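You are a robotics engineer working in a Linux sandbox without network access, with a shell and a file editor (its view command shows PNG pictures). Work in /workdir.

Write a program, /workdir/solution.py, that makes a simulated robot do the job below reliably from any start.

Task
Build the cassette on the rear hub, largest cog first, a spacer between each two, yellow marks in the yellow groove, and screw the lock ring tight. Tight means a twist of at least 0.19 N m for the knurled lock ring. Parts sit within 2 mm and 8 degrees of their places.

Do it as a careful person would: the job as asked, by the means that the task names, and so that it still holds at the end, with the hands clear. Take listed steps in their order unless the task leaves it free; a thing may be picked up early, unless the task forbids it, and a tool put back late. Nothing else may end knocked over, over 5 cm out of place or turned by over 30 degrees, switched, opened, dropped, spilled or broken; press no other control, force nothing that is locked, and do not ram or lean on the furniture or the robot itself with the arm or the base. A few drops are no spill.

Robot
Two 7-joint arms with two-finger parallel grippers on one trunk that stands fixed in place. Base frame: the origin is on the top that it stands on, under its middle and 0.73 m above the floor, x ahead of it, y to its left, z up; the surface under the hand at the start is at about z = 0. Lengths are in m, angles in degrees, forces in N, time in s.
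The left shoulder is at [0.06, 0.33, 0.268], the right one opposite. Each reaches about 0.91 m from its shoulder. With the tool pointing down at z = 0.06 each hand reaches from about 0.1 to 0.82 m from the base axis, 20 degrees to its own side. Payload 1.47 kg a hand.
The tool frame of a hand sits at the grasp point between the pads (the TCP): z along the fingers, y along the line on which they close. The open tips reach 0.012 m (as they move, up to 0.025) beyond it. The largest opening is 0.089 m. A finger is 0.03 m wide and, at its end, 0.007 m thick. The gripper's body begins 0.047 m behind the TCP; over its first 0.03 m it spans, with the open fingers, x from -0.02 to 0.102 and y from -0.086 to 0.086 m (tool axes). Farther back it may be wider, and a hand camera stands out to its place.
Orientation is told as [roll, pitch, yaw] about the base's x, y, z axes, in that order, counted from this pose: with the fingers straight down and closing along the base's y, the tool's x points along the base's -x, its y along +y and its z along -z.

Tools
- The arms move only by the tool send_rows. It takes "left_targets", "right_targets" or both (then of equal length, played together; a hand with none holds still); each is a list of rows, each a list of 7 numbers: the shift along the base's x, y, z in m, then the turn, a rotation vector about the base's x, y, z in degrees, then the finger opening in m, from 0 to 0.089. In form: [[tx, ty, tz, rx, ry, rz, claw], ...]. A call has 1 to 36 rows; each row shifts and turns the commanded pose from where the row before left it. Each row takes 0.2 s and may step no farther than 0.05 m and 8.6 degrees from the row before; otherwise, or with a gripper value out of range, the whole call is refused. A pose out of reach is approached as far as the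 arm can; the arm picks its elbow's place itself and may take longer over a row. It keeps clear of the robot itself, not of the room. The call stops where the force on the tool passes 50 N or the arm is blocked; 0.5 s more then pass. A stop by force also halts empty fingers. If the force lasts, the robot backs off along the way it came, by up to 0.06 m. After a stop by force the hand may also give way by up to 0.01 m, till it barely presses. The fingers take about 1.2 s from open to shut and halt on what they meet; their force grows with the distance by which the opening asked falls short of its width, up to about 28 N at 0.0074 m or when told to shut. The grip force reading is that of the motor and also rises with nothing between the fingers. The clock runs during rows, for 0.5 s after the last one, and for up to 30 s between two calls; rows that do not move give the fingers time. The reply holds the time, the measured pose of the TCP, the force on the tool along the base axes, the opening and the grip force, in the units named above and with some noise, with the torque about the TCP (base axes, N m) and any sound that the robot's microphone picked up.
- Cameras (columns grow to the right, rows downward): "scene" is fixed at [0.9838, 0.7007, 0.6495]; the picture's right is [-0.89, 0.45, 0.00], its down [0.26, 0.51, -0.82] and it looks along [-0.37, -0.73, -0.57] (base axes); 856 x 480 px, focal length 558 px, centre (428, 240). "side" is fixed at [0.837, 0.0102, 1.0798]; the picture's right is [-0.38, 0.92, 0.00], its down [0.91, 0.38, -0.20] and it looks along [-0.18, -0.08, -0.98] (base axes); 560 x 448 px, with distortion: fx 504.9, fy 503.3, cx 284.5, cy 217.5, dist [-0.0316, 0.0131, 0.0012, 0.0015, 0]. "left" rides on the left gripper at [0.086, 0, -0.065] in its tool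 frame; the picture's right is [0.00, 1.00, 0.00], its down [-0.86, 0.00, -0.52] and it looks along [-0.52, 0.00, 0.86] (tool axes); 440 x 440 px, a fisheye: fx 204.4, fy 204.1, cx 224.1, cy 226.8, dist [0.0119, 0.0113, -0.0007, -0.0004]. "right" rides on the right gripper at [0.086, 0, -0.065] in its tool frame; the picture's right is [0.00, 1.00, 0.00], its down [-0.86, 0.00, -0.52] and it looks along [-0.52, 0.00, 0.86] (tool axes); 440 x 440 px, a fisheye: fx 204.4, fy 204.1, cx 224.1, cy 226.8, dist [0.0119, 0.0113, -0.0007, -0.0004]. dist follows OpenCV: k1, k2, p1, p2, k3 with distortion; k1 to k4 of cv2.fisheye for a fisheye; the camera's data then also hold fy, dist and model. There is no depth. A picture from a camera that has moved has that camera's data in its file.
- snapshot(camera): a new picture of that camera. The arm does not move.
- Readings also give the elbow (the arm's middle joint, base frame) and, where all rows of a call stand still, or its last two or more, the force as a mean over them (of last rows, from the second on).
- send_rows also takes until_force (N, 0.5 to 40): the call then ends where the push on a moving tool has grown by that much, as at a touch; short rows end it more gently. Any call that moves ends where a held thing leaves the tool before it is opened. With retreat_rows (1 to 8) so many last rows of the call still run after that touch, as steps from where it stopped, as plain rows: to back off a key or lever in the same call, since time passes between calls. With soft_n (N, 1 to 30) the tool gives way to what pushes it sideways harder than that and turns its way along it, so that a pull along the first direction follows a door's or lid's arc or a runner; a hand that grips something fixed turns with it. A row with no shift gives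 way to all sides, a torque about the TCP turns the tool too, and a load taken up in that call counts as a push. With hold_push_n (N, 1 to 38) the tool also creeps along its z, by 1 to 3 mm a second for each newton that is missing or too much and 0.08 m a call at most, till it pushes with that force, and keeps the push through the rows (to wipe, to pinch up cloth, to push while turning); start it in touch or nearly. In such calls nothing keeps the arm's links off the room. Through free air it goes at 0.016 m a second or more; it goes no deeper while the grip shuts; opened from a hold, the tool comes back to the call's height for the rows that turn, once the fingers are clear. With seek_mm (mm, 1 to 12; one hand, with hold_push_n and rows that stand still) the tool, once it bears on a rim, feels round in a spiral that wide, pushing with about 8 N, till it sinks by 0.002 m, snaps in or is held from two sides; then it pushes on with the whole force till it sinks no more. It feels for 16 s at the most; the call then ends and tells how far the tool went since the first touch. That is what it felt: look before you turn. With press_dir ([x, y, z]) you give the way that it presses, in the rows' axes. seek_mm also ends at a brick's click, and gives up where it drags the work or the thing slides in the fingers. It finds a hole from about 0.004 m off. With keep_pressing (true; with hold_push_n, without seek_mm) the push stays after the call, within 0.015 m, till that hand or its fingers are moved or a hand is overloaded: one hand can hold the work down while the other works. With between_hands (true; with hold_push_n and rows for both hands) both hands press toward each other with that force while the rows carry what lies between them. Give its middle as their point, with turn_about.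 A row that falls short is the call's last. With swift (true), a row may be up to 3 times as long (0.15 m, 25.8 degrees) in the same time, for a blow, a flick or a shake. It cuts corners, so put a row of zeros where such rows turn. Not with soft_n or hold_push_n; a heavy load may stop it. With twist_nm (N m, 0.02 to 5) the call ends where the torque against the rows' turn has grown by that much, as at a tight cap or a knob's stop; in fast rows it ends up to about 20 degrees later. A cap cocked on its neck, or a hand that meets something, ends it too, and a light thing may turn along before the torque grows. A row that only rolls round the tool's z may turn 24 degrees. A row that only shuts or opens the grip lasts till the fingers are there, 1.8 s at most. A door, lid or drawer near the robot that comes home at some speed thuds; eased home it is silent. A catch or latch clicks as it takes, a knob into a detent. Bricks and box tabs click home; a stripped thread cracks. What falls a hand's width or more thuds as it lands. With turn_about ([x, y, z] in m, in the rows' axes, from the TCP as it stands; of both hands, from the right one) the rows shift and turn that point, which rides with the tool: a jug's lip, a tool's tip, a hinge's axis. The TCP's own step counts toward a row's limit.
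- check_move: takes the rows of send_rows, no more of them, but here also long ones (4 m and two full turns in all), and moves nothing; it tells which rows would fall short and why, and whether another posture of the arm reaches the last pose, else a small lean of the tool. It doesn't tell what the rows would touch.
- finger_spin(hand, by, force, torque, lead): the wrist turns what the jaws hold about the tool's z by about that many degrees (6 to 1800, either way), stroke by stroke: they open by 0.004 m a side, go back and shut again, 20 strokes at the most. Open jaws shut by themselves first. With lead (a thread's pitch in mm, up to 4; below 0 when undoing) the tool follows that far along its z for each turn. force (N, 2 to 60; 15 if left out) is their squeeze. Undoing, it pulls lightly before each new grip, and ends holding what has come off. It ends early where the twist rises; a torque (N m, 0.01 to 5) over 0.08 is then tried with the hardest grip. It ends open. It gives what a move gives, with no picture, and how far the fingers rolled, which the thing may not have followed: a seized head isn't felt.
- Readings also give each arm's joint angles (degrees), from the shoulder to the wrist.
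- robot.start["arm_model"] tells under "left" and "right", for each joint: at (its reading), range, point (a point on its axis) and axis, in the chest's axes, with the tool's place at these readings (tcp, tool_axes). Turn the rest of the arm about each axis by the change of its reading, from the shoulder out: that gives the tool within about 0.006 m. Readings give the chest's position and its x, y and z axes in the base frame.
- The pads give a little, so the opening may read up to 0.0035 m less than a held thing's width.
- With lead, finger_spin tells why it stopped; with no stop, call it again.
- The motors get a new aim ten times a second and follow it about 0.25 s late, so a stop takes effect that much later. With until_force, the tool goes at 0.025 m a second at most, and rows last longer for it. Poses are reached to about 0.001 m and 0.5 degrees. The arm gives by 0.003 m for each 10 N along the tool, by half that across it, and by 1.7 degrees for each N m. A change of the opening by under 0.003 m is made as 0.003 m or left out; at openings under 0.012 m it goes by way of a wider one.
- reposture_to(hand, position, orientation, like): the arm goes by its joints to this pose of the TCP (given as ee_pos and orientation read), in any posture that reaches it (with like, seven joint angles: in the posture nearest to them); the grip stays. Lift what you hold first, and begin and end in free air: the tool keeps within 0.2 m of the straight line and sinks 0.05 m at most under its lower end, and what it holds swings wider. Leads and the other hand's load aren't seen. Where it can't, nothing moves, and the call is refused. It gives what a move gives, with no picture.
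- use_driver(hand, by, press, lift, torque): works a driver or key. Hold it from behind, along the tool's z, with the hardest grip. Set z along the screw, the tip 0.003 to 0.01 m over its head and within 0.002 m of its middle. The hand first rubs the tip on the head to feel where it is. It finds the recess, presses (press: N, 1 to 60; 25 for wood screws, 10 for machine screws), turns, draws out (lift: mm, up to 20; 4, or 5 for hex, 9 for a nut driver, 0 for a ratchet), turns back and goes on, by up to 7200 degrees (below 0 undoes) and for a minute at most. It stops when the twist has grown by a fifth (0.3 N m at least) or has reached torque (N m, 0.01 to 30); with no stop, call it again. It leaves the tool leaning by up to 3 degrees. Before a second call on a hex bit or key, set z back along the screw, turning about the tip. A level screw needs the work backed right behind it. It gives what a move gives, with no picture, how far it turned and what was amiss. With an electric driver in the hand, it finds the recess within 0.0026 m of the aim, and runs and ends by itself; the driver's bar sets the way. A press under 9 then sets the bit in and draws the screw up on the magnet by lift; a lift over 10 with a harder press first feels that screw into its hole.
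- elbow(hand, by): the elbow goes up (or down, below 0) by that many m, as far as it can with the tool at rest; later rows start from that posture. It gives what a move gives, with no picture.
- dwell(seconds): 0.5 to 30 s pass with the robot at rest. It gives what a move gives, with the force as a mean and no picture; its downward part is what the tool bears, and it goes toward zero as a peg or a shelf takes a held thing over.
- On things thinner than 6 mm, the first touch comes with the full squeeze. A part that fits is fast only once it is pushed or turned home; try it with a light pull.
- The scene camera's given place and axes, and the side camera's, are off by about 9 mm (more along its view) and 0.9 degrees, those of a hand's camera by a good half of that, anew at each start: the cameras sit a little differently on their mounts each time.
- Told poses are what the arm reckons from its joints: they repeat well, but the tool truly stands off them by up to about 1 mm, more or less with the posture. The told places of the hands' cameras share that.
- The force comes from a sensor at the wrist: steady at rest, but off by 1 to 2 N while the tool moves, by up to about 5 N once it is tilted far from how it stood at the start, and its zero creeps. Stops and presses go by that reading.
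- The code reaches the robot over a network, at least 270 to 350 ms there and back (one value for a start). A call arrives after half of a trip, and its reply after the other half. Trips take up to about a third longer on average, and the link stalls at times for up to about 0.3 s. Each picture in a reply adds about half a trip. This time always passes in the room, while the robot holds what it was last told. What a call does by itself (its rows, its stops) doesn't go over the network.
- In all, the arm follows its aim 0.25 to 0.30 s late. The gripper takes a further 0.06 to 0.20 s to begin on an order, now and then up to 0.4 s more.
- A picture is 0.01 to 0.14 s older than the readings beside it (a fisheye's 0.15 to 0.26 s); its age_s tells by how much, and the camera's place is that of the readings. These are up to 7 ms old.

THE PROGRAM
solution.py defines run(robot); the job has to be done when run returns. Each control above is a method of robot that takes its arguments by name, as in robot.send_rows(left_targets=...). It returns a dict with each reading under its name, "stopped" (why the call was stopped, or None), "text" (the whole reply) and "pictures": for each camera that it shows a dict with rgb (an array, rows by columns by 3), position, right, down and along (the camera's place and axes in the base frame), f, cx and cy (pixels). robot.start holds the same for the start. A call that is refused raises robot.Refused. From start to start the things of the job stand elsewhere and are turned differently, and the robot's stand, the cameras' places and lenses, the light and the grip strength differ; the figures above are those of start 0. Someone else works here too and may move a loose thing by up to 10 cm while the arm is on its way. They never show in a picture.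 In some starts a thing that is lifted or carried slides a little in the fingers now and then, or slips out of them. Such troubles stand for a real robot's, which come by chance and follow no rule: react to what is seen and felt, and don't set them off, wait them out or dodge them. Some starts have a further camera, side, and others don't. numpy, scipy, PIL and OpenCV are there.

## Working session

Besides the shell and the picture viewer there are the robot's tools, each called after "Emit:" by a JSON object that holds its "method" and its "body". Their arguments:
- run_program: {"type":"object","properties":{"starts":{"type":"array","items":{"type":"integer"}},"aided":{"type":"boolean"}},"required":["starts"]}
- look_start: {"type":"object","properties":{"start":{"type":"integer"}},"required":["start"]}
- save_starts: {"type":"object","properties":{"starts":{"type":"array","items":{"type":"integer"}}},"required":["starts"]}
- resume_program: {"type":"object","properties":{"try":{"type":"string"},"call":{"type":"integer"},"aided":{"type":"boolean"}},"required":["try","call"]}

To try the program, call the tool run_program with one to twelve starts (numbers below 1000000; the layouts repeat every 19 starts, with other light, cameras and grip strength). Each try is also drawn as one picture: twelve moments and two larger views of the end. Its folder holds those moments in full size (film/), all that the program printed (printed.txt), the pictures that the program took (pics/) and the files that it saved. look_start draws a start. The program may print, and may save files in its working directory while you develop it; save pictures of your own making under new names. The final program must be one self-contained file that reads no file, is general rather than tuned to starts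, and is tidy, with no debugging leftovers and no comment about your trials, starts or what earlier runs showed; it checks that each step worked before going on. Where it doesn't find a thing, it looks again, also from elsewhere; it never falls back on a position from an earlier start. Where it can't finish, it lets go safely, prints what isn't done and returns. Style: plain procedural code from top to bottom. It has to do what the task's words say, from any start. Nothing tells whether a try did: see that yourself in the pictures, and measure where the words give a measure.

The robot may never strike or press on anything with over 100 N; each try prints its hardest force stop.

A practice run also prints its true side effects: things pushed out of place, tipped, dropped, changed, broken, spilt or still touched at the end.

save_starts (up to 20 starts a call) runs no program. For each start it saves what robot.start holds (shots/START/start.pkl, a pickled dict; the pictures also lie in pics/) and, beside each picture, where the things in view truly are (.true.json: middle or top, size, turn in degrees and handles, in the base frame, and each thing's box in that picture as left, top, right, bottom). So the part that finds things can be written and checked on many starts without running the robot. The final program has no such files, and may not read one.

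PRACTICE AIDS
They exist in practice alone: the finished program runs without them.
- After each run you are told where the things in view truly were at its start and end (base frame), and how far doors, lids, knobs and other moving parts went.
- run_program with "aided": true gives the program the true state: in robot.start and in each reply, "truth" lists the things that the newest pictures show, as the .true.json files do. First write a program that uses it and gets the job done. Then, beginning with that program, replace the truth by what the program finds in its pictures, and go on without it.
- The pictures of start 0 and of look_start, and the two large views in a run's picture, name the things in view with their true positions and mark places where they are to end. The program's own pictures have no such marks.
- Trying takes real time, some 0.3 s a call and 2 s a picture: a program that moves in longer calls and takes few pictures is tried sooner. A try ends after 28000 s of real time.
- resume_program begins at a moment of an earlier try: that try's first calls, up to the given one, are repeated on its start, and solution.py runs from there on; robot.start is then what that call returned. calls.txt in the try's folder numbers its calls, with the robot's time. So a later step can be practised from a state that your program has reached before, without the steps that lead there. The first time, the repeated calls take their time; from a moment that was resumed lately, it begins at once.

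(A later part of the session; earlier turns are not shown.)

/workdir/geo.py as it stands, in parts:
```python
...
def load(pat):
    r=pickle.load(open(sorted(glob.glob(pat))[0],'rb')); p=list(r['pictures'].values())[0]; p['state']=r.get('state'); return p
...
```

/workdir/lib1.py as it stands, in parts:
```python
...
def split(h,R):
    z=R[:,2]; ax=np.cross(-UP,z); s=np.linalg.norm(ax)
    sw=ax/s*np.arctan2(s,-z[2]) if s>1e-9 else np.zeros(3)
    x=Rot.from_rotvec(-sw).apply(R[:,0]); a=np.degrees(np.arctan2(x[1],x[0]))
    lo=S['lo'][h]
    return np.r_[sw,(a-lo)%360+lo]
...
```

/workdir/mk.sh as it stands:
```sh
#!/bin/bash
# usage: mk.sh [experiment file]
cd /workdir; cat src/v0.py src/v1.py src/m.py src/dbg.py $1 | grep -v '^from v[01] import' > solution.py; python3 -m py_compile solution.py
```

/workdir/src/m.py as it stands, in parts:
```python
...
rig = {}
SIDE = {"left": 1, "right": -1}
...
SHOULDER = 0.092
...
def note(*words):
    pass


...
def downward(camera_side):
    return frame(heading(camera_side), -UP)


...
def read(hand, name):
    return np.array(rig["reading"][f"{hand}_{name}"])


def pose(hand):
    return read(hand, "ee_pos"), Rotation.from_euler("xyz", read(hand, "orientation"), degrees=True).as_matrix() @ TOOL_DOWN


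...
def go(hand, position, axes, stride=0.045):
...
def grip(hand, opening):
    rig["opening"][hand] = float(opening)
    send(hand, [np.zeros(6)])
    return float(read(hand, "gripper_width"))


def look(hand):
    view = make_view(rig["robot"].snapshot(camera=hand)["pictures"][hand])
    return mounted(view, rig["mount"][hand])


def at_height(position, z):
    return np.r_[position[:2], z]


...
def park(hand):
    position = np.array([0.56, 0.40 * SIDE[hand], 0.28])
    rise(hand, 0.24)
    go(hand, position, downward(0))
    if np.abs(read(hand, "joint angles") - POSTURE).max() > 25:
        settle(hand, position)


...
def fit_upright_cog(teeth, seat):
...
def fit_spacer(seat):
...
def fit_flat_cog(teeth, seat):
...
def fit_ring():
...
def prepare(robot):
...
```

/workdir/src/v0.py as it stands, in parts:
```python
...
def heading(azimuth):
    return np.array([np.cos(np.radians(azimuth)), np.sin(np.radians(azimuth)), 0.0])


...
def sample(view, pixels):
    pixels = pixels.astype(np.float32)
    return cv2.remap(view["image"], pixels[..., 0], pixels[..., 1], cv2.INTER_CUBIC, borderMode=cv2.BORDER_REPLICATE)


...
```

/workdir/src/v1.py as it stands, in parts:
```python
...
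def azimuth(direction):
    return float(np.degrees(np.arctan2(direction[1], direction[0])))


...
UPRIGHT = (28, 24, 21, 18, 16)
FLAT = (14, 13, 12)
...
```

```bash
cd /workdir && python3 - <<'E'
import pickle,numpy as np,glob,json
np.set_printoptions(precision=3,suppress=True,linewidth=200)
s=pickle.load(open('runs/013_start2/start.pkl','rb'))
m=s['arm_model']['left']
print(m.keys() if isinstance(m,dict) else type(m))
print(json.dumps(m)[:1500])
r=pickle.load(open(sorted(glob.glob('runs/013_start2/s069*'))[0],'rb'))
for t in r['truth'][:20]: print({k:v for k,v in t.items() if k not in('box','boxes')})
E
cat e.py | head -60
```

```text
dict_keys(['at', 'range', 'point', 'axis', 'slides', 'tcp', 'tool_axes'])
{"at": [80.55, -27.15, -47.42, 119.4, -19.95, 80.33, -140.02], "range": [[-175.0, 175.0], [-116.0, 118.0], [-175.0, 175.0], [-3.0, 181.0], [-175.0, 175.0], [-95.0, 178.0], [-175.0, 175.0]], "point": [[0.06, 0.33, 0.0], [0.06, 0.33, 0.0], [0.038, 0.4619, 0.2608], [0.0814, 0.437, 0.277], [0.3665, 0.2326, 0.2913], [0.3665, 0.2326, 0.2913], [0.4248, 0.1838, 0.1943]], "axis": [[0.0, 0.0, -1.0], [0.9864, 0.1642, 0.0], [0.0749, -0.4501, -0.8898], [0.5598, 0.7574, -0.336], [-0.7557, 0.633, 0.1679], [0.6422, 0.7665, 0.0005], [-0.0004, -0.0003, 1.0]], "slides": [false, false, false, false, false, false, false], "tcp": [0.4249, 0.1839, 0.0445], "tool_axes": [[-1.0, -0.0004, -0.0004], [-0.0004, 1.0, 0.0003], [0.0004, 0.0003, -1.0]]}
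{'name': 'rear hub', 'centre': [0.573, -0.041, 0.068], 'size': [0.13, 0.13, 0.136], 'yaw': 93.0, 'tilt': 0, 'foot_top_z': [0.0, 0.136]}
{'name': 'twenty eight tooth cog', 'centre': [0.573, -0.041, 0.093], 'size': [0.117, 0.115, 0.002], 'yaw': 94.0, 'tilt': 0, 'foot_top_z': [0.092, 0.094]}
{'name': 'twenty four tooth cog', 'centre': [0.573, -0.041, 0.098], 'size': [0.101, 0.099, 0.002], 'yaw': 93.0, 'tilt': 0, 'foot_top_z': [0.097, 0.099]}
{'name': 'twenty one tooth cog', 'centre': [0.573, -0.041, 0.103], 'size': [0.089, 0.087, 0.002], 'yaw': 93.0, 'tilt': 0, 'foot_top_z': [0.102, 0.103]}
{'name': 'eighteen tooth cog', 'centre': [0.573, -0.041, 0.107], 'size': [0.077, 0.076, 0.002], 'yaw': 93.0, 'tilt': 0, 'foot_top_z': [0.106, 0.108]}
{'name': 'sixteen tooth cog', 'centre': [0.573, -0.041, 0.112], 'size': [0.069, 0.068, 0.002], 'yaw': 92.0, 'tilt': 0, 'foot_top_z': [0.111, 0.113]}
{'name': 'fourteen tooth cog', 'centre': [0.573, -0.041, 0.116], 'size': [0.061, 0.06, 0.002], 'yaw': 92.0, 'tilt': 0, 'foot_top_z': [0.115, 0.117]}
{'name': 'thirteen tooth cog', 'centre': [0.573, -0.041, 0.121], 'size': [0.057, 0.056, 0.002], 'yaw': 93.0, 'tilt': 0, 'foot_top_z': [0.12, 0.122]}
{'name': 'twelve tooth cog', 'centre': [0.573, -0.041, 0.126], 'size': [0.053, 0.052, 0.002], 'yaw': 93.0, 'tilt': 0, 'foot_top_z': [0.125, 0.127]}
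{'name': 'cassette spacer', 'centre': [0.573, -0.041, 0.1], 'size': [0.042, 0.041, 0.003], 'yaw': -90.0, 'tilt': 0, 'foot_top_z': [0.099, 0.102]}
{'name': 'cassette spacer', 'centre': [0.573, -0.041, 0.119], 'size': [0.042, 0.041, 0.003], 'yaw': -90.0, 'tilt': 0, 'foot_top_z': [0.117, 0.12]}
{'name': 'cassette spacer', 'centre': [0.573, -0.041, 0.109], 'size': [0.042, 0.041, 0.003], 'yaw': -90.0, 'tilt': 0, 'foot_top_z': [0.108, 0.111]}
{'name': 'cassette spacer', 'centre': [0.573, -0.041, 0.124], 'size': [0.042, 0.041, 0.003], 'yaw': -90.0, 'tilt': 0, 'foot_top_z': [0.122, 0.125]}
{'name': 'cassette spacer', 'centre': [0.573, -0.041, 0.105], 'size': [0.042, 0.041, 0.003], 'yaw': -89.0, 'tilt': 0, 'foot_top_z': [0.103, 0.106]}
{'name': 'cassette spacer', 'centre': [0.573, -0.041, 0.095], 'size': [0.042, 0.041, 0.003], 'yaw': -90.0, 'tilt': 0, 'foot_top_z': [0.094, 0.097]}
{'name': 'cassette spacer', 'centre': [0.573, -0.041, 0.114], 'size': [0.042, 0.041, 0.003], 'yaw': -89.0, 'tilt': 0, 'foot_top_z': [0.113, 0.116]}
def in_hand(hand, view, shape, grasp):
    origin, axes = carried(hand, grasp); tool = pose(hand)[1]
    score, seen, sa = max((search([view], shape, origin + dz * tool[:, 2], turn(t * tool[:, 1]) @ axes, 0.008)[0] for t in range(-40, 41, 10) for dz in (0, 0.006, 0.012)), key=lambda f: f[0])
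    q, seen, sa = refine([view], shape, seen, sa, [0.002, 0.002, 0.003, 4, 4, 0.001])
    return score, q, tool.T @ (seen - origin) * 1e3, tool.T @ Rotation.from_matrix(sa @ axes.T).as_rotvec(degrees=True), held(hand, seen, sa)

def experiment(robot):
    rig.update(robot=robot, reading=robot.start, opening=dict.fromkeys(SIDE, 0.089), mount=dict.fromkeys(SIDE, np.zeros(6)), hub={}, groove={}, places={})
    take_station("right"); park("right")
    take_station("left"); survey=look("left")
    calibrate("left", survey)
    survey=mounted(survey, rig["mount"]["left"])
    spots=[o for _, o, _ in search([survey], SPACER, np.array([0.55, 0.28, 0.0225]), LEVEL, 0.25, grain=0.0015, count=7)]
    for k in range(21):
        view = look_from_above("left", spots[k%7], 90, 0.056)
        score, origin, axes = search([view], SPACER, spots[k%7], LEVEL, 0.02)[0]
        quality, origin, axes = refine([view], SPACER, origin, axes, [0.002, 0.002, 0.0005, 0.1, 0.1, 0.001])
        if quality<0.6: note("gone",k,score,quality); continue
        tips=(0.009,0.0175,0.0175)[k%3]; tool=downward(90); position=at_height(origin,tips+finger_reach(0.042))
        go("left",at_height(position,0.058),tool); feel("left",position,tool,6,0.003)
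        if k%3==2: grip("left",0.045); w=grip("left",0.036)
        else: w=grip("left",0)
        grasp=held("left",origin,LEVEL); t0=rig["reading"]["clock"]; f0=read("left","force")
        try:
            for j,(p,st) in enumerate(((position+0.025*UP,0.005),(at_height(position,0.18),0.045),(at_height(position+[-0.1,0.1,0],0.18),0.02),(at_height(position,0.18),0.02),(at_height(position,0.08),0.045))):
                go("left",p,tool,st)
                if j in (0,2,4):
                    s,q,d,r,g=in_hand("left",look("left"),SPACER,grasp)
                    note("pick",k,k%3,j,rig["reading"]["clock"]-t0,w,f0,s,q,d,r)
                    if q>0.4: grasp=g
            position=pose("left")[0]+origin-carried("left",grasp)[0]
            go("left",position+0.008*UP,tool); feel("left",position,tool,4,0.002)
            rig["opening"]["left"]=0.056; send("left",[np.zeros(6)])
        except RuntimeError as e:
            note("DROP",k,k%3,j,rig["reading"]["clock"]-t0,pose("left")[0],str(e)[:90])
```

```bash
cd /workdir && ls runs/013_start2/film; cat > tmp.py <<'E'
import pickle,glob,numpy as np
np.set_printoptions(precision=3,suppress=True,linewidth=200)
for d in sorted(glob.glob('runs/016_start*')):
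    fs=sorted(glob.glob(d+'/s0*.pkl'))
    s=pickle.load(open(d+'/start.pkl','rb'))
    last=None
    out=[]
    for f in [None]+fs:
        r=s if f is None else pickle.load(open(f,'rb'))
        for t in r.get('truth',[]):
            if 'hub' in t['name']:
                c=np.array(t['centre'])
                if last is None or np.abs(c-last).max()>0.003: out.append((f and f[-14:-4],r['clock'],c[:2].tolist(),t.get('yaw')))
                last=c
    print(d,out)
E
python3 tmp.py
```

```text
00_0s.png
01_42s.png
02_72s.png
03_108s.png
04_151s.png
05_225s.png
06_286s.png
07_395s.png
08_543s.png
09_704s.png
10_783s.png
11_941s.png
runs/016_start10 [(None, 0.0, [0.549, 0.095], -86.0)]
runs/016_start24 [(None, 0.0, [0.575, 0.08], 90.0)]Traceback (most recent call last):
  File "/workdir/tmp.py", line 13, in <module>
    if last is None or np.abs(c-last).max()>0.003: out.append((f and f[-14:-4],r['clock'],c[:2].tolist(),t.get('yaw')))
                                                                               ~^^^^^^^^^
KeyError: 'clock'
```

```bash
cd /workdir && sed -i "s/r\['clock'\]/r.get('state',r).get('clock')/" tmp.py && python3 tmp.py; python3 - <<'E'
import glob,json,numpy as np
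rows={}
for d in sorted(glob.glob('shots/*'),key=lambda s:int(s.split('/')[-1])):
    f=glob.glob(d+'/pics/*scene*.true.json')
    if not f: continue
    t=json.load(open(f[0])); t=t if isinstance(t,list) else t.get('things',t)
    hub=[a for a in t if 'hub' in a['name']][0]
    c=[a for a in t if 'twenty eight' in a['name']]; sp=[a for a in t if 'spacer' in a['name']]
    names=set(a['name'] for a in t)
    print(d[6:],hub['centre'][:2],hub['yaw'],c and (c[0]['centre'][:2],c[0]['yaw']),np.mean([a['centre'][:2] for a in sp],0).round(3),sp[0]['yaw'],[ (a['name'],a['centre'][:2]) for a in t if not any(w in a['name'] for w in('hub','cog','spacer'))])
E
```

```text
runs/016_start10 [(None, 0.0, [0.549, 0.095], -86.0)]
runs/016_start24 [(None, 0.0, [0.575, 0.08], 90.0)]
runs/016_start26 [(None, 0.0, [0.424, -0.016], 82.0), ('/s003_left', 17.9, [0.488, -0.032], 80.0), ('/s004_left', 21.6, [0.501, -0.037], 79.0)]
runs/016_start5 [(None, 0.0, [0.575, 0.08], 90.0), ('/s003_left', 16.8, [0.53, 0.113], 96.0)]
runs/016_start7 [(None, 0.0, [0.424, -0.015], 82.0), ('/s003_left', 17.6, [0.484, -0.023], 83.0), ('/s004_left', 21.2, [0.521, -0.026], 83.0)]
runs/016_start9 [(None, 0.0, [0.598, 0.083], 64.0)]
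0 [0.543, 0.049] 93.0 ([0.437, -0.306], -88.0) [0.577 0.271] 94.0 []
1 [0.583, 0.136] 84.0 ([0.472, -0.218], -74.0) [0.616 0.356] 86.0 []
2 [0.573, -0.041] 93.0 ([0.472, -0.31], -91.0) [0.593 0.2  ] 84.0 []
3 [0.569, 0.019] 97.0 ([0.474, -0.279], -90.0) [0.609 0.236] 84.0 []
4 [0.608, 0.071] 102.0 ([0.498, -0.251], -86.0) [0.639 0.297] 95.0 []
5 [0.575, 0.08] 90.0 ([0.474, -0.275], -82.0) [0.575 0.307] 72.0 []
6 [0.516, 0.079] 77.0 ([0.43, -0.242], -93.0) [0.561 0.298] 87.0 []
7 [0.424, -0.015] 82.0 ([0.385, -0.3], -93.0) [0.498 0.194] 87.0 []
8 [0.595, 0.067] 91.0 ([0.469, -0.252], -91.0) [0.583 0.3  ] 71.0 []
9 [0.598, 0.083] 64.0 ([0.489, -0.219], -94.0) [0.623 0.289] 90.0 []
10 [0.549, 0.095] -86.0 ([0.497, -0.209], -90.0) [0.621 0.318] 96.0 []
11 [0.564, -0.012] 101.0 ([0.477, -0.294], -90.0) [0.597 0.209] 83.0 []
12 [0.445, -0.03] 79.0 ([0.386, -0.316], -93.0) [0.505 0.214] 83.0 []
13 [0.554, 0.026] 81.0 ([0.475, -0.272], -96.0) [0.626 0.261] 98.0 []
14 [0.591, 0.093] 81.0 ([0.477, -0.236], -95.0) [0.608 0.328] 101.0 []
15 [0.567, 0.08] -88.0 ([0.476, -0.246], -83.0) [0.601 0.299] 83.0 []
16 [0.553, -0.028] 102.0 ([0.481, -0.317], -93.0) [0.592 0.189] 87.0 []
17 [0.595, 0.083] 85.0 ([0.474, -0.199], -100.0) [0.605 0.3  ] 82.0 []
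18 [0.539, 0.015] 96.0 ([0.472, -0.287], -84.0) [0.609 0.255] 94.0 []
```

View /workdir/runs/013_start2/film/03_108s.png

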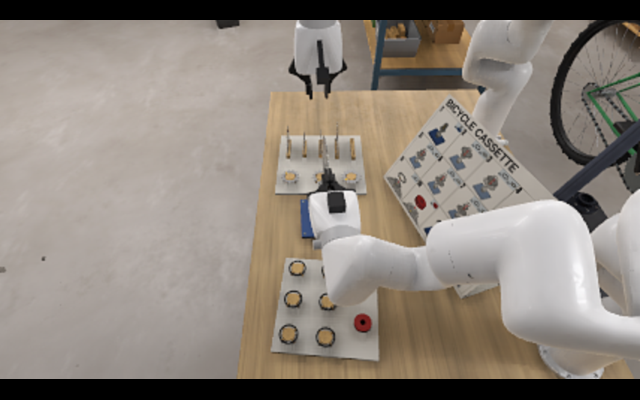

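```bash
cd /workdir && cp src/m.py src/m_old.py && cp src/v1.py src/v1_old.py && cat > e.py <<'E'
import random
class Dropped(Exception): pass
_send = send
_X = dict(rows=None)
def send(hand, steps, **options):
    holding = read(hand, "gripper_width") > 0.001 and rig["opening"][hand] == 0 and read(hand, "finger_force") > 10
    if _X["rows"] is None or not holding or not np.any(steps) or hand != _X["hand"]:
        return _send(hand, steps, **options)
    if _X["rows"] >= len(steps):
        _X["rows"] -= len(steps); return _send(hand, steps, **options)
    n = _X["rows"]; _X["rows"] = None; w = float(read(hand, "gripper_width")) + 0.008
    steps = list(steps[:n + 4]) + [np.zeros(6)] * 3
    rows = [[*map(float, s), 0.0 if k < n else min(w, 0.089)] for k, s in enumerate(steps)][:36]
    rig["reading"] = rig["robot"].send_rows(**{hand + "_targets": rows}); rig["opening"][hand] = 0.05
    raise Dropped()

def truth(hand):
    return rig["robot"].snapshot(camera="scene")["truth"]

def experiment(robot):
    rnd = random.Random(int(robot.start["left_ee_pos"][0] * 1e4) + int(robot.start["right_ee_pos"][1] * 1e4))
    prepare(robot); park("right")
    before = truth("left")
    jobs = [("cog", t) for t in rnd.sample(UPRIGHT, 2)] + [("spacer", 0)] * 2 + [("flat", rnd.choice(FLAT)), ("ring", 0), ("spacer", 0)]
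    for kind, teeth in jobs:
        hand = "right" if kind == "flat" or kind == "cog" and rnd.random() < 0.8 else "left"
        _X.update(rows=1 + int(min(rnd.expovariate(1 / 10), 28)), hand=hand); n = _X["rows"]
        try:
            if kind == "cog": fit_upright_cog(teeth, SHOULDER)
            elif kind == "spacer": fit_spacer(SHOULDER + 0.002)
            elif kind == "flat": fit_flat_cog(teeth, SHOULDER + 0.01)
            else: fit_ring()
            note("NOT dropped", kind)
        except Dropped:
            pass
        except RuntimeError as e:
            note("ERR", kind, str(e)[:80])
        _X["rows"] = None
        at = pose(hand)[0]
        for h in SIDE:
            rig["opening"][h] = 0.06; grip(h, 0.06)
            p, t = pose(h)
            if t[2, 2] > -0.7: go(h, p - 0.07 * t[:, 2], t)
            park(h)
        now = truth(hand)
        moved = [t for t in now if not any(t["name"] == b["name"] and np.abs(np.array(t["centre"]) - b["centre"]).max() < 0.004 for b in before)]
        before = now
        note("DROP", kind, teeth, hand, n, at, [(t["name"][:12], t["centre"], t["tilt"]) for t in moved])
        for t in moved[:2]:
            c = np.array(t["centre"]); h = "left" if c[1] > rig["hub"]["left"][1] - 0.03 else "right"
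            if not (0.33 < c[0] < 0.8 and abs(c[1]) < 0.5 and c[2] > -0.01): continue
            side = azimuth(c - [0.06, 0.33 * SIDE[h], 0]); z = 0.17 if c[2] < 0.08 else 0.2
            try:
                for back in (0.13, 0.04):
                    go(h, at_height(c - back * heading(side), z), downward(side)); look(h)
                note("SEEN", t["name"], t["centre"], t["tilt"], t["yaw"])
            except RuntimeError as e:
                note("ERR", str(e)[:80])
            park(h)
    for h in SIDE:
        go(h, np.array([0.58, 0.25 * SIDE[h], 0.28]), downward(0)); look(h)
        go(h, np.array([0.5, 0.12 * SIDE[h], 0.24]), downward(0)); look(h); park(h)
E
./mk.sh e.py
```

```text
(no output)
```

Emit:
{"method": "run_program", "body": {"starts": [0,2,3,5,6,7,10,11,12,13,15,16], "aided": true}}

```text
start 0: the program ran to its end; ended at 341 s after 194 calls; force stops 0; side effects: cs cog16 on the floor; picture: runs/017_start0/film.png
truly, at the start (base frame, m): rear hub middle [0.543, 0.049, 0.068], turned 93.0 degrees; twenty eight tooth cog middle [0.437, -0.306, 0.067], turned -88.0 degrees; twenty four tooth cog middle [0.489, -0.305, 0.059], turned -88.0 degrees; twenty one tooth cog middle [0.645, -0.3, 0.053], turned -88.0 degrees; eighteen tooth cog middle [0.541, -0.303, 0.047], turned -88.0 degrees; sixteen tooth cog middle [0.593, -0.301, 0.043], turned -88.0 degrees; fourteen tooth cog middle [0.445, -0.176, 0.022], turned 127.0 degrees; thirteen tooth cog middle [0.629, -0.17, 0.022], turned 42.0 degrees; twelve tooth cog middle [0.537, -0.173, 0.022], turned 162.0 degrees; cassette spacer middle [0.638, 0.207, 0.023], turned 94.0 degrees; cassette spacer middle [0.633, 0.287, 0.023], turned 94.0 degrees; cassette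 spacer middle [0.627, 0.367, 0.023], turned 94.0 degrees; cassette spacer middle [0.559, 0.201, 0.023], turned 94.0 degrees; cassette spacer middle [0.553, 0.281, 0.023], turned 94.0 degrees; cassette spacer middle [0.547, 0.361, 0.023], turned 94.0 degrees; cassette spacer middle [0.479, 0.196, 0.023], turned 94.0 degrees
truly, at the end (base frame, m): rear hub middle [0.543, 0.049, 0.068], turned 93.0 degrees; twenty eight tooth cog middle [0.443, -0.307, 0.067], turned -89.0 degrees; twenty four tooth cog middle [0.495, -0.307, 0.059], turned -89.0 degrees; twenty one tooth cog middle [0.651, -0.304, 0.053], turned -89.0 degrees; eighteen tooth cog middle [0.547, -0.305, 0.047], turned -89.0 degrees; sixteen tooth cog middle [2.462, 2.011, -0.718], turned 53.0 degrees; fourteen tooth cog middle [0.454, -0.176, 0.022], turned 125.0 degrees; thirteen tooth cog middle [0.639, -0.175, 0.022], turned 40.0 degrees; twelve tooth cog middle [0.581, -0.172, 0.017], turned -126.0 degrees; cassette spacer middle [0.638, 0.207, 0.023], turned 94.0 degrees; cassette spacer middle [0.595, 0.257, 0.011], turned 171.0 degrees; cassette spacer middle [0.593, 0.279, 0.013], turned 19.0 degrees; cassette spacer middle [0.559, 0.201, 0.023], turned 94.0 degrees; cassette spacer middle [0.552, 0.26, 0.019], turned 62.0 degrees; cassette spacer middle [0.547, 0.361, 0.023], turned 94.0 degrees; cassette spacer middle [0.479, 0.196, 0.023], turned 94.0 degrees

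start 2: the program ran to its end; ended at 349 s after 199 calls; force stops 0; side effects: none; picture: runs/017_start2/film.png
truly, at the start (base frame, m): rear hub middle [0.573, -0.041, 0.068], turned 93.0 degrees; twenty eight tooth cog middle [0.472, -0.31, 0.067], turned -91.0 degrees; twenty four tooth cog middle [0.524, -0.311, 0.059], turned -91.0 degrees; twenty one tooth cog middle [0.68, -0.315, 0.053], turned -91.0 degrees; eighteen tooth cog middle [0.576, -0.312, 0.047], turned -91.0 degrees; sixteen tooth cog middle [0.628, -0.314, 0.043], turned -91.0 degrees; fourteen tooth cog middle [0.487, -0.181, 0.022], turned 124.0 degrees; thirteen tooth cog middle [0.671, -0.184, 0.022], turned 39.0 degrees; twelve tooth cog middle [0.579, -0.182, 0.022], turned 159.0 degrees; cassette spacer middle [0.643, 0.126, 0.023], turned 84.0 degrees; cassette spacer middle [0.651, 0.205, 0.023], turned 84.0 degrees; cassette spacer middle [0.659, 0.285, 0.023], turned 84.0 degrees; cassette spacer middle [0.564, 0.134, 0.023], turned 84.0 degrees; cassette spacer middle [0.572, 0.213, 0.023], turned 84.0 degrees; cassette spacer middle [0.58, 0.293, 0.023], turned 84.0 degrees; cassette spacer middle [0.484, 0.142, 0.023], turned 84.0 degrees
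truly, at the end (base frame, m): rear hub middle [0.573, -0.041, 0.068], turned 93.0 degrees; twenty eight tooth cog middle [0.473, -0.31, 0.068], turned -91.0 degrees; twenty four tooth cog middle [0.516, -0.182, 0.021], turned -121.0 degrees; twenty one tooth cog middle [0.681, -0.315, 0.053], turned -91.0 degrees; eighteen tooth cog middle [0.577, -0.313, 0.047], turned -91.0 degrees; sixteen tooth cog middle [0.593, -0.133, 0.017], turned -149.0 degrees; fourteen tooth cog middle [0.493, -0.176, 0.021], turned 115.0 degrees; thirteen tooth cog middle [0.672, -0.185, 0.022], turned 39.0 degrees; twelve tooth cog middle [0.597, -0.195, 0.019], turned 169.0 degrees; cassette spacer middle [0.584, 0.035, 0.009], turned -2.0 degrees; cassette spacer middle [0.651, 0.205, 0.023], turned 84.0 degrees; cassette spacer middle [0.659, 0.285, 0.023], turned 84.0 degrees; cassette spacer middle [0.564, 0.134, 0.023], turned 84.0 degrees; cassette spacer middle [0.572, 0.214, 0.023], turned 88.0 degrees; cassette spacer middle [0.58, 0.293, 0.023], turned 85.0 degrees; cassette spacer middle [0.484, 0.142, 0.023], turned 84.0 degrees

start 3: the program ran to its end; ended at 352 s after 189 calls; force stops 0; side effects: none; picture: runs/017_start3/film.png
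truly, at the start (base frame, m): rear hub middle [0.569, 0.019, 0.068], turned 97.0 degrees; twenty eight tooth cog middle [0.474, -0.279, 0.067], turned -90.0 degrees; twenty four tooth cog middle [0.526, -0.279, 0.059], turned -90.0 degrees; twenty one tooth cog middle [0.682, -0.28, 0.053], turned -90.0 degrees; eighteen tooth cog middle [0.578, -0.28, 0.047], turned -90.0 degrees; sixteen tooth cog middle [0.63, -0.28, 0.043], turned -90.0 degrees; fourteen tooth cog middle [0.487, -0.149, 0.022], turned 125.0 degrees; thirteen tooth cog middle [0.671, -0.15, 0.022], turned 40.0 degrees; twelve tooth cog middle [0.579, -0.15, 0.022], turned 160.0 degrees; cassette spacer middle [0.659, 0.163, 0.023], turned 84.0 degrees; cassette spacer middle [0.667, 0.242, 0.023], turned 84.0 degrees; cassette spacer middle [0.674, 0.322, 0.023], turned 84.0 degrees; cassette spacer middle [0.579, 0.17, 0.023], turned 84.0 degrees; cassette spacer middle [0.587, 0.25, 0.023], turned 84.0 degrees; cassette spacer middle [0.595, 0.33, 0.023], turned 84.0 degrees; cassette spacer middle [0.499, 0.178, 0.023], turned 84.0 degrees
truly, at the end (base frame, m): rear hub middle [0.569, 0.019, 0.068], turned 97.0 degrees; twenty eight tooth cog middle [0.474, -0.279, 0.068], turned -90.0 degrees; twenty four tooth cog middle [0.526, -0.279, 0.06], turned -90.0 degrees; twenty one tooth cog middle [0.505, -0.072, 0.012], turned -130.0 degrees; eighteen tooth cog middle [0.578, -0.28, 0.047], turned -90.0 degrees; sixteen tooth cog middle [0.589, -0.204, 0.017], turned -126.0 degrees; fourteen tooth cog middle [0.481, -0.144, 0.02], turned 115.0 degrees; thirteen tooth cog middle [0.671, -0.15, 0.022], turned 41.0 degrees; twelve tooth cog middle [0.578, -0.149, 0.022], turned 161.0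 degrees; cassette spacer middle [0.659, 0.163, 0.023], turned 84.0 degrees; cassette spacer middle [0.642, 0.226, 0.018], turned 65.0 degrees; cassette spacer middle [0.674, 0.322, 0.023], turned 85.0 degrees; cassette spacer middle [0.577, 0.17, 0.023], turned 86.0 degrees; cassette spacer middle [0.587, 0.25, 0.023], turned 84.0 degrees; cassette spacer middle [0.595, 0.33, 0.023], turned 84.0 degrees; cassette spacer middle [0.499, 0.178, 0.023], turned 84.0 degrees

start 5: the program ran to its end; ended at 376 s after 198 calls; force stops 0; side effects: none; picture: runs/017_start5/film.png
truly, at the start (base frame, m): rear hub middle [0.575, 0.08, 0.068], turned 90.0 degrees; twenty eight tooth cog middle [0.474, -0.275, 0.067], turned -82.0 degrees; twenty four tooth cog middle [0.526, -0.268, 0.059], turned -82.0 degrees; twenty one tooth cog middle [0.68, -0.245, 0.053], turned -82.0 degrees; eighteen tooth cog middle [0.577, -0.26, 0.047], turned -82.0 degrees; sixteen tooth cog middle [0.629, -0.253, 0.043], turned -82.0 degrees; fourteen tooth cog middle [0.468, -0.145, 0.022], turned 133.0 degrees; thirteen tooth cog middle [0.65, -0.118, 0.022], turned 48.0 degrees; twelve tooth cog middle [0.559, -0.131, 0.022], turned 168.0 degrees; cassette spacer middle [0.608, 0.224, 0.023], turned 72.0 degrees; cassette spacer middle [0.633, 0.3, 0.023], turned 72.0 degrees; cassette spacer middle [0.658, 0.376, 0.023], turned 72.0 degrees; cassette spacer middle [0.532, 0.25, 0.023], turned 72.0 degrees; cassette spacer middle [0.557, 0.326, 0.023], turned 72.0 degrees; cassette spacer middle [0.583, 0.401, 0.023], turned 72.0 degrees; cassette spacer middle [0.456, 0.275, 0.023], turned 72.0 degrees
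truly, at the end (base frame, m): rear hub middle [0.575, 0.08, 0.068], turned 90.0 degrees; twenty eight tooth cog middle [0.475, -0.275, 0.068], turned -82.0 degrees; twenty four tooth cog middle [0.526, -0.268, 0.06], turned -82.0 degrees; twenty one tooth cog middle [0.575, 0.079, 0.123], turned 90.0 degrees; eighteen tooth cog middle [0.512, 0.178, 0.007], turned -46.0 degrees; sixteen tooth cog middle [0.629, -0.253, 0.043], turned -82.0 degrees; fourteen tooth cog middle [0.468, -0.145, 0.022], turned 133.0 degrees; thirteen tooth cog middle [0.65, -0.118, 0.022], turned 48.0 degrees; twelve tooth cog middle [0.559, -0.132, 0.022], turned 165.0 degrees; cassette spacer middle [0.608, 0.224, 0.023], turned 70.0 degrees; cassette spacer middle [0.633, 0.3, 0.023], turned 72.0 degrees; cassette spacer middle [0.659, 0.376, 0.023], turned 71.0 degrees; cassette spacer middle [0.532, 0.25, 0.023], turned 72.0 degrees; cassette spacer middle [0.557, 0.326, 0.023], turned 72.0 degrees; cassette spacer middle [0.552, 0.373, 0.011], turned -80.0 degrees; cassette spacer middle [0.456, 0.275, 0.023], turned 72.0 degrees

start 6: the program ran to its end; ended at 361 s after 197 calls; force stops 0; side effects: none; picture: runs/017_start6/film.png
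truly, at the start (base frame, m): rear hub middle [0.516, 0.079, 0.068], turned 77.0 degrees; twenty eight tooth cog middle [0.43, -0.242, 0.067], turned -93.0 degrees; twenty four tooth cog middle [0.482, -0.245, 0.059], turned -93.0 degrees; twenty one tooth cog middle [0.638, -0.252, 0.053], turned -93.0 degrees; eighteen tooth cog middle [0.534, -0.247, 0.047], turned -93.0 degrees; sixteen tooth cog middle [0.586, -0.249, 0.043], turned -93.0 degrees; fourteen tooth cog middle [0.448, -0.113, 0.022], turned 122.0 degrees; thirteen tooth cog middle [0.632, -0.121, 0.022], turned 37.0 degrees; twelve tooth cog middle [0.54, -0.117, 0.022], turned 157.0 degrees; cassette spacer middle [0.614, 0.226, 0.023], turned 87.0 degrees; cassette spacer middle [0.619, 0.306, 0.023], turned 87.0 degrees; cassette spacer middle [0.624, 0.386, 0.023], turned 87.0 degrees; cassette spacer middle [0.534, 0.231, 0.023], turned 87.0 degrees; cassette spacer middle [0.539, 0.311, 0.023], turned 87.0 degrees; cassette spacer middle [0.544, 0.39, 0.023], turned 87.0 degrees; cassette spacer middle [0.454, 0.236, 0.023], turned 87.0 degrees
truly, at the end (base frame, m): rear hub middle [0.516, 0.079, 0.068], turned 77.0 degrees; twenty eight tooth cog middle [0.434, -0.239, 0.067], turned -93.0 degrees; twenty four tooth cog middle [0.486, -0.242, 0.059], turned -93.0 degrees; twenty one tooth cog middle [0.48, 0.143, 0.013], turned -123.0 degrees; eighteen tooth cog middle [0.497, -0.162, 0.012], turned -137.0 degrees; sixteen tooth cog middle [0.59, -0.248, 0.043], turned -93.0 degrees; fourteen tooth cog middle [0.454, -0.11, 0.022], turned 122.0 degrees; thirteen tooth cog middle [0.638, -0.121, 0.022], turned 37.0 degrees; twelve tooth cog middle [0.496, -0.15, 0.01], turned 22.0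 degrees; cassette spacer middle [0.614, 0.226, 0.023], turned 87.0 degrees; cassette spacer middle [0.584, 0.259, 0.011], turned 46.0 degrees; cassette spacer middle [0.675, 0.389, 0.007], turned 88.0 degrees; cassette spacer middle [0.534, 0.231, 0.023], turned 87.0 degrees; cassette spacer middle [0.539, 0.309, 0.023], turned 97.0 degrees; cassette spacer middle [0.544, 0.39, 0.023], turned 87.0 degrees; cassette spacer middle [0.454, 0.236, 0.023], turned 87.0 degrees

start 7: the program ran to its end; ended at 370 s after 208 calls; force stops 0; side effects: none; picture: runs/017_start7/film.png
truly, at the start (base frame, m): rear hub middle [0.424, -0.015, 0.068], turned 82.0 degrees; twenty eight tooth cog middle [0.385, -0.3, 0.067], turned -93.0 degrees; twenty four tooth cog middle [0.437, -0.303, 0.059], turned -93.0 degrees; twenty one tooth cog middle [0.592, -0.31, 0.053], turned -93.0 degrees; eighteen tooth cog middle [0.488, -0.305, 0.047], turned -93.0 degrees; sixteen tooth cog middle [0.54, -0.308, 0.043], turned -93.0 degrees; fourteen tooth cog middle [0.403, -0.171, 0.022], turned 122.0 degrees; thirteen tooth cog middle [0.587, -0.18, 0.022], turned 37.0 degrees; twelve tooth cog middle [0.495, -0.175, 0.022], turned 157.0 degrees; cassette spacer middle [0.551, 0.122, 0.023], turned 87.0 degrees; cassette spacer middle [0.556, 0.202, 0.023], turned 87.0 degrees; cassette spacer middle [0.561, 0.282, 0.023], turned 87.0 degrees; cassette spacer middle [0.472, 0.127, 0.023], turned 87.0 degrees; cassette spacer middle [0.476, 0.207, 0.023], turned 87.0 degrees; cassette spacer middle [0.481, 0.287, 0.023], turned 87.0 degrees; cassette spacer middle [0.392, 0.132, 0.023], turned 87.0 degrees
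truly, at the end (base frame, m): rear hub middle [0.424, -0.015, 0.068], turned 82.0 degrees; twenty eight tooth cog middle [0.407, -0.077, 0.045], turned 177.0 degrees; twenty four tooth cog middle [0.434, -0.298, 0.075], turned -93.0 degrees; twenty one tooth cog middle [0.592, -0.31, 0.053], turned -93.0 degrees; eighteen tooth cog middle [0.488, -0.305, 0.047], turned -93.0 degrees; sixteen tooth cog middle [0.54, -0.308, 0.043], turned -93.0 degrees; fourteen tooth cog middle [0.403, -0.171, 0.022], turned 122.0 degrees; thirteen tooth cog middle [0.586, -0.18, 0.022], turned 37.0 degrees; twelve tooth cog middle [0.424, -0.016, 0.093], turned 82.0 degrees; cassette spacer middle [0.434, 0.116, 0.011], turned 1.0 degrees; cassette spacer middle [0.565, 0.201, 0.019], turned 91.0 degrees; cassette spacer middle [0.524, 0.23, 0.011], turned 53.0 degrees; cassette spacer middle [0.479, 0.132, 0.019], turned 90.0 degrees; cassette spacer middle [0.476, 0.207, 0.023], turned 87.0 degrees; cassette spacer middle [0.481, 0.287, 0.023], turned 87.0 degrees; cassette spacer middle [0.392, 0.132, 0.023], turned 87.0 degrees

start 10: the program ran to its end; ended at 319 s after 174 calls; force stops 0; side effects: none; picture: runs/017_start10/film.png
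truly, at the start (base frame, m): rear hub middle [0.549, 0.095, 0.068], turned -86.0 degrees; twenty eight tooth cog middle [0.497, -0.209, 0.067], turned -90.0 degrees; twenty four tooth cog middle [0.549, -0.209, 0.059], turned -90.0 degrees; twenty one tooth cog middle [0.705, -0.21, 0.053], turned -90.0 degrees; eighteen tooth cog middle [0.601, -0.209, 0.047], turned -90.0 degrees; sixteen tooth cog middle [0.653, -0.21, 0.043], turned -90.0 degrees; fourteen tooth cog middle [0.51, -0.079, 0.022], turned 125.0 degrees; thirteen tooth cog middle [0.694, -0.08, 0.022], turned 40.0 degrees; twelve tooth cog middle [0.602, -0.079, 0.022], turned 160.0 degrees; cassette spacer middle [0.685, 0.256, 0.023], turned 96.0 degrees; cassette spacer middle [0.677, 0.335, 0.023], turned 96.0 degrees; cassette spacer middle [0.669, 0.415, 0.023], turned 96.0 degrees; cassette spacer middle [0.605, 0.248, 0.023], turned 96.0 degrees; cassette spacer middle [0.597, 0.328, 0.023], turned 96.0 degrees; cassette spacer middle [0.59, 0.407, 0.023], turned 96.0 degrees; cassette spacer middle [0.525, 0.24, 0.023], turned 96.0 degrees
truly, at the end (base frame, m): rear hub middle [0.549, 0.095, 0.068], turned -86.0 degrees; twenty eight tooth cog middle [0.498, -0.209, 0.067], turned -90.0 degrees; twenty four tooth cog middle [0.581, -0.209, 0.061], turned -104.0 degrees; twenty one tooth cog middle [0.675, -0.214, 0.055], turned -88.0 degrees; eighteen tooth cog middle [0.602, -0.21, 0.047], turned -90.0 degrees; sixteen tooth cog middle [0.653, -0.21, 0.043], turned -90.0 degrees; fourteen tooth cog middle [0.51, -0.079, 0.022], turned 125.0 degrees; thirteen tooth cog middle [0.694, -0.08, 0.022], turned 40.0 degrees; twelve tooth cog middle [0.602, -0.079, 0.022], turned 160.0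 degrees; cassette spacer middle [0.685, 0.256, 0.023], turned 96.0 degrees; cassette spacer middle [0.678, 0.335, 0.023], turned 91.0 degrees; cassette spacer middle [0.669, 0.415, 0.023], turned 96.0 degrees; cassette spacer middle [0.603, 0.247, 0.023], turned 84.0 degrees; cassette spacer middle [0.609, 0.342, 0.019], turned 115.0 degrees; cassette spacer middle [0.59, 0.407, 0.023], turned 96.0 degrees; cassette spacer middle [0.525, 0.24, 0.023], turned 96.0 degrees

start 11: the program ran to its end; ended at 329 s after 185 calls; force stops 0; side effects: none; picture: runs/017_start11/film.png
truly, at the start (base frame, m): rear hub middle [0.564, -0.012, 0.068], turned 101.0 degrees; twenty eight tooth cog middle [0.477, -0.294, 0.067], turned -90.0 degrees; twenty four tooth cog middle [0.529, -0.294, 0.059], turned -90.0 degrees; twenty one tooth cog middle [0.685, -0.295, 0.053], turned -90.0 degrees; eighteen tooth cog middle [0.581, -0.294, 0.047], turned -90.0 degrees; sixteen tooth cog middle [0.633, -0.294, 0.043], turned -90.0 degrees; fourteen tooth cog middle [0.489, -0.164, 0.022], turned 125.0 degrees; thirteen tooth cog middle [0.673, -0.165, 0.022], turned 40.0 degrees; twelve tooth cog middle [0.581, -0.164, 0.022], turned 160.0 degrees; cassette spacer middle [0.646, 0.134, 0.023], turned 83.0 degrees; cassette spacer middle [0.655, 0.214, 0.023], turned 83.0 degrees; cassette spacer middle [0.665, 0.293, 0.023], turned 83.0 degrees; cassette spacer middle [0.567, 0.144, 0.023], turned 83.0 degrees; cassette spacer middle [0.576, 0.223, 0.023], turned 83.0 degrees; cassette spacer middle [0.585, 0.303, 0.023], turned 83.0 degrees; cassette spacer middle [0.487, 0.153, 0.023], turned 83.0 degrees
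truly, at the end (base frame, m): rear hub middle [0.564, -0.012, 0.068], turned 101.0 degrees; twenty eight tooth cog middle [0.476, -0.294, 0.068], turned -90.0 degrees; twenty four tooth cog middle [0.52, -0.075, 0.013], turned -132.0 degrees; twenty one tooth cog middle [0.684, -0.295, 0.053], turned -90.0 degrees; eighteen tooth cog middle [0.581, -0.295, 0.047], turned -90.0 degrees; sixteen tooth cog middle [0.632, -0.294, 0.043], turned -90.0 degrees; fourteen tooth cog middle [0.502, -0.125, 0.019], turned 129.0 degrees; thirteen tooth cog middle [0.673, -0.165, 0.022], turned 40.0 degrees; twelve tooth cog middle [0.581, -0.164, 0.022], turned 160.0 degrees; cassette spacer middle [0.646, 0.134, 0.023], turned 83.0 degrees; cassette spacer middle [0.656, 0.214, 0.023], turned 83.0 degrees; cassette spacer middle [0.627, 0.251, 0.011], turned 41.0 degrees; cassette spacer middle [0.567, 0.144, 0.023], turned 83.0 degrees; cassette spacer middle [0.564, -0.006, 0.122], turned -89.0 degrees; cassette spacer middle [0.585, 0.303, 0.023], turned 83.0 degrees; cassette spacer middle [0.487, 0.153, 0.023], turned 83.0 degrees

start 12: the program ran to its end; ended at 373 s after 204 calls; force stops 0; side effects: none; picture: runs/017_start12/film.png
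truly, at the start (base frame, m): rear hub middle [0.445, -0.03, 0.068], turned 79.0 degrees; twenty eight tooth cog middle [0.386, -0.316, 0.067], turned -93.0 degrees; twenty four tooth cog middle [0.438, -0.319, 0.059], turned -93.0 degrees; twenty one tooth cog middle [0.594, -0.326, 0.053], turned -93.0 degrees; eighteen tooth cog middle [0.49, -0.321, 0.047], turned -93.0 degrees; sixteen tooth cog middle [0.542, -0.324, 0.043], turned -93.0 degrees; fourteen tooth cog middle [0.404, -0.187, 0.022], turned 122.0 degrees; thirteen tooth cog middle [0.588, -0.196, 0.022], turned 37.0 degrees; twelve tooth cog middle [0.496, -0.191, 0.022], turned 157.0 degrees; cassette spacer middle [0.554, 0.139, 0.023], turned 83.0 degrees; cassette spacer middle [0.563, 0.218, 0.023], turned 83.0 degrees; cassette spacer middle [0.573, 0.298, 0.023], turned 83.0 degrees; cassette spacer middle [0.474, 0.149, 0.023], turned 83.0 degrees; cassette spacer middle [0.484, 0.228, 0.023], turned 83.0 degrees; cassette spacer middle [0.494, 0.307, 0.023], turned 83.0 degrees; cassette spacer middle [0.395, 0.158, 0.023], turned 83.0 degrees
truly, at the end (base frame, m): rear hub middle [0.445, -0.03, 0.068], turned 79.0 degrees; twenty eight tooth cog middle [0.445, -0.03, 0.115], turned 78.0 degrees; twenty four tooth cog middle [0.438, -0.319, 0.06], turned -93.0 degrees; twenty one tooth cog middle [0.53, -0.245, 0.016], turned -120.0 degrees; eighteen tooth cog middle [0.49, -0.321, 0.047], turned -93.0 degrees; sixteen tooth cog middle [0.542, -0.324, 0.043], turned -93.0 degrees; fourteen tooth cog middle [0.404, -0.187, 0.022], turned 122.0 degrees; thirteen tooth cog middle [0.588, -0.196, 0.022], turned 37.0 degrees; twelve tooth cog middle [0.525, -0.177, 0.018], turned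 152.0 degrees; cassette spacer middle [0.554, 0.139, 0.023], turned 83.0 degrees; cassette spacer middle [0.479, 0.108, 0.009], turned -30.0 degrees; cassette spacer middle [0.554, 0.262, 0.011], turned 61.0 degrees; cassette spacer middle [0.474, 0.149, 0.023], turned 83.0 degrees; cassette spacer middle [0.484, 0.228, 0.023], turned 83.0 degrees; cassette spacer middle [0.494, 0.307, 0.023], turned 83.0 degrees; cassette spacer middle [0.394, 0.158, 0.023], turned 77.0 degrees

start 13: the program ran to its end; ended at 299 s after 165 calls; force stops 0; side effects: none; picture: runs/017_start13/film.png
truly, at the start (base frame, m): rear hub middle [0.554, 0.026, 0.068], turned 81.0 degrees; twenty eight tooth cog middle [0.475, -0.272, 0.067], turned -96.0 degrees; twenty four tooth cog middle [0.527, -0.277, 0.059], turned -96.0 degrees; twenty one tooth cog middle [0.682, -0.293, 0.053], turned -96.0 degrees; eighteen tooth cog middle [0.578, -0.282, 0.047], turned -96.0 degrees; sixteen tooth cog middle [0.63, -0.287, 0.043], turned -96.0 degrees; fourteen tooth cog middle [0.5, -0.144, 0.022], turned 119.0 degrees; thirteen tooth cog middle [0.683, -0.162, 0.022], turned 34.0 degrees; twelve tooth cog middle [0.591, -0.153, 0.022], turned 154.0 degrees; cassette spacer middle [0.692, 0.201, 0.023], turned 98.0 degrees; cassette spacer middle [0.681, 0.28, 0.023], turned 98.0 degrees; cassette spacer middle [0.669, 0.359, 0.023], turned 98.0 degrees; cassette spacer middle [0.613, 0.189, 0.023], turned 98.0 degrees; cassette spacer middle [0.601, 0.269, 0.023], turned 98.0 degrees; cassette spacer middle [0.59, 0.348, 0.023], turned 98.0 degrees; cassette spacer middle [0.534, 0.178, 0.023], turned 98.0 degrees
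truly, at the end (base frame, m): rear hub middle [0.554, 0.026, 0.068], turned 81.0 degrees; twenty eight tooth cog middle [0.475, -0.272, 0.067], turned -96.0 degrees; twenty four tooth cog middle [0.527, -0.277, 0.059], turned -96.0 degrees; twenty one tooth cog middle [0.682, -0.292, 0.053], turned -96.0 degrees; eighteen tooth cog middle [0.578, -0.282, 0.047], turned -96.0 degrees; sixteen tooth cog middle [0.628, -0.287, 0.058], turned -96.0 degrees; fourteen tooth cog middle [0.5, -0.144, 0.022], turned 119.0 degrees; thirteen tooth cog middle [0.683, -0.162, 0.022], turned 34.0 degrees; twelve tooth cog middle [0.593, -0.152, 0.022], turned 152.0 degrees; cassette spacer middle [0.693, 0.201, 0.023], turned 98.0 degrees; cassette spacer middle [0.681, 0.28, 0.023], turned 98.0 degrees; cassette spacer middle [0.669, 0.359, 0.023], turned 98.0 degrees; cassette spacer middle [0.614, 0.188, 0.023], turned 95.0 degrees; cassette spacer middle [0.588, 0.237, 0.017], turned 60.0 degrees; cassette spacer middle [0.59, 0.348, 0.023], turned 98.0 degrees; cassette spacer middle [0.534, 0.178, 0.023], turned 98.0 degrees

start 15: the program ran to its end; ended at 354 s after 195 calls; force stops 0; side effects: none; picture: runs/017_start15/film.png
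truly, at the start (base frame, m): rear hub middle [0.567, 0.08, 0.068], turned -88.0 degrees; twenty eight tooth cog middle [0.476, -0.246, 0.067], turned -83.0 degrees; twenty four tooth cog middle [0.527, -0.24, 0.059], turned -83.0 degrees; twenty one tooth cog middle [0.682, -0.221, 0.053], turned -83.0 degrees; eighteen tooth cog middle [0.579, -0.233, 0.047], turned -83.0 degrees; sixteen tooth cog middle [0.63, -0.227, 0.043], turned -83.0 degrees; fourteen tooth cog middle [0.472, -0.115, 0.022], turned 132.0 degrees; thirteen tooth cog middle [0.654, -0.093, 0.022], turned 47.0 degrees; twelve tooth cog middle [0.563, -0.104, 0.022], turned 167.0 degrees; cassette spacer middle [0.65, 0.224, 0.023], turned 83.0 degrees; cassette spacer middle [0.659, 0.304, 0.023], turned 83.0 degrees; cassette spacer middle [0.669, 0.383, 0.023], turned 83.0 degrees; cassette spacer middle [0.57, 0.234, 0.023], turned 83.0 degrees; cassette spacer middle [0.58, 0.313, 0.023], turned 83.0 degrees; cassette spacer middle [0.589, 0.393, 0.023], turned 83.0 degrees; cassette spacer middle [0.491, 0.243, 0.023], turned 83.0 degrees
truly, at the end (base frame, m): rear hub middle [0.567, 0.08, 0.068], turned -88.0 degrees; twenty eight tooth cog middle [0.548, 0.051, 0.069], turned -6.0 degrees; twenty four tooth cog middle [0.527, -0.24, 0.06], turned -83.0 degrees; twenty one tooth cog middle [0.683, -0.22, 0.053], turned -83.0 degrees; eighteen tooth cog middle [0.579, -0.233, 0.047], turned -83.0 degrees; sixteen tooth cog middle [0.658, -0.236, 0.045], turned -99.0 degrees; fourteen tooth cog middle [0.473, -0.117, 0.022], turned 129.0 degrees; thirteen tooth cog middle [0.654, -0.093, 0.022], turned 47.0 degrees; twelve tooth cog middle [0.563, -0.104, 0.022], turned 167.0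 degrees; cassette spacer middle [0.65, 0.224, 0.023], turned 83.0 degrees; cassette spacer middle [0.563, 0.169, 0.002], turned -84.0 degrees; cassette spacer middle [0.677, 0.39, 0.019], turned 94.0 degrees; cassette spacer middle [0.57, 0.234, 0.023], turned 83.0 degrees; cassette spacer middle [0.538, 0.307, 0.011], turned 24.0 degrees; cassette spacer middle [0.589, 0.393, 0.023], turned 83.0 degrees; cassette spacer middle [0.492, 0.252, 0.019], turned 85.0 degrees

start 16: the program ran to its end; ended at 427 s after 225 calls; force stops 0; side effects: none; picture: runs/017_start16/film.png
truly, at the start (base frame, m): rear hub middle [0.553, -0.028, 0.068], turned 102.0 degrees; twenty eight tooth cog middle [0.481, -0.317, 0.067], turned -93.0 degrees; twenty four tooth cog middle [0.532, -0.32, 0.059], turned -93.0 degrees; twenty one tooth cog middle [0.688, -0.328, 0.053], turned -93.0 degrees; eighteen tooth cog middle [0.584, -0.323, 0.047], turned -93.0 degrees; sixteen tooth cog middle [0.636, -0.325, 0.043], turned -93.0 degrees; fourteen tooth cog middle [0.5, -0.187, 0.022], turned 122.0 degrees; thirteen tooth cog middle [0.684, -0.198, 0.022], turned 37.0 degrees; twelve tooth cog middle [0.592, -0.193, 0.022], turned 157.0 degrees; cassette spacer middle [0.646, 0.117, 0.023], turned 87.0 degrees; cassette spacer middle [0.65, 0.197, 0.023], turned 87.0 degrees; cassette spacer middle [0.654, 0.277, 0.023], turned 87.0 degrees; cassette spacer middle [0.566, 0.122, 0.023], turned 87.0 degrees; cassette spacer middle [0.57, 0.202, 0.023], turned 87.0 degrees; cassette spacer middle [0.574, 0.281, 0.023], turned 87.0 degrees; cassette spacer middle [0.486, 0.126, 0.023], turned 87.0 degrees
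truly, at the end (base frame, m): rear hub middle [0.553, -0.028, 0.068], turned 102.0 degrees; twenty eight tooth cog middle [0.48, -0.316, 0.068], turned -93.0 degrees; twenty four tooth cog middle [0.553, -0.029, 0.093], turned 101.0 degrees; twenty one tooth cog middle [0.688, -0.328, 0.053], turned -93.0 degrees; eighteen tooth cog middle [0.584, -0.322, 0.047], turned -93.0 degrees; sixteen tooth cog middle [0.541, 0.117, 0.02], turned -93.0 degrees; fourteen tooth cog middle [0.5, -0.187, 0.022], turned 122.0 degrees; thirteen tooth cog middle [0.684, -0.198, 0.022], turned 37.0 degrees; twelve tooth cog middle [0.553, -0.029, 0.095], turned 102.0 degrees; cassette spacer middle [0.646, 0.118, 0.023], turned 87.0 degrees; cassette spacer middle [0.65, 0.197, 0.023], turned 88.0 degrees; cassette spacer middle [0.655, 0.277, 0.023], turned 87.0 degrees; cassette spacer middle [0.556, 0.124, 0.019], turned 71.0 degrees; cassette spacer middle [0.57, 0.202, 0.023], turned 87.0 degrees; cassette spacer middle [0.575, 0.281, 0.023], turned 87.0 degrees; cassette spacer middle [0.486, 0.126, 0.023], turned 91.0 degrees
```

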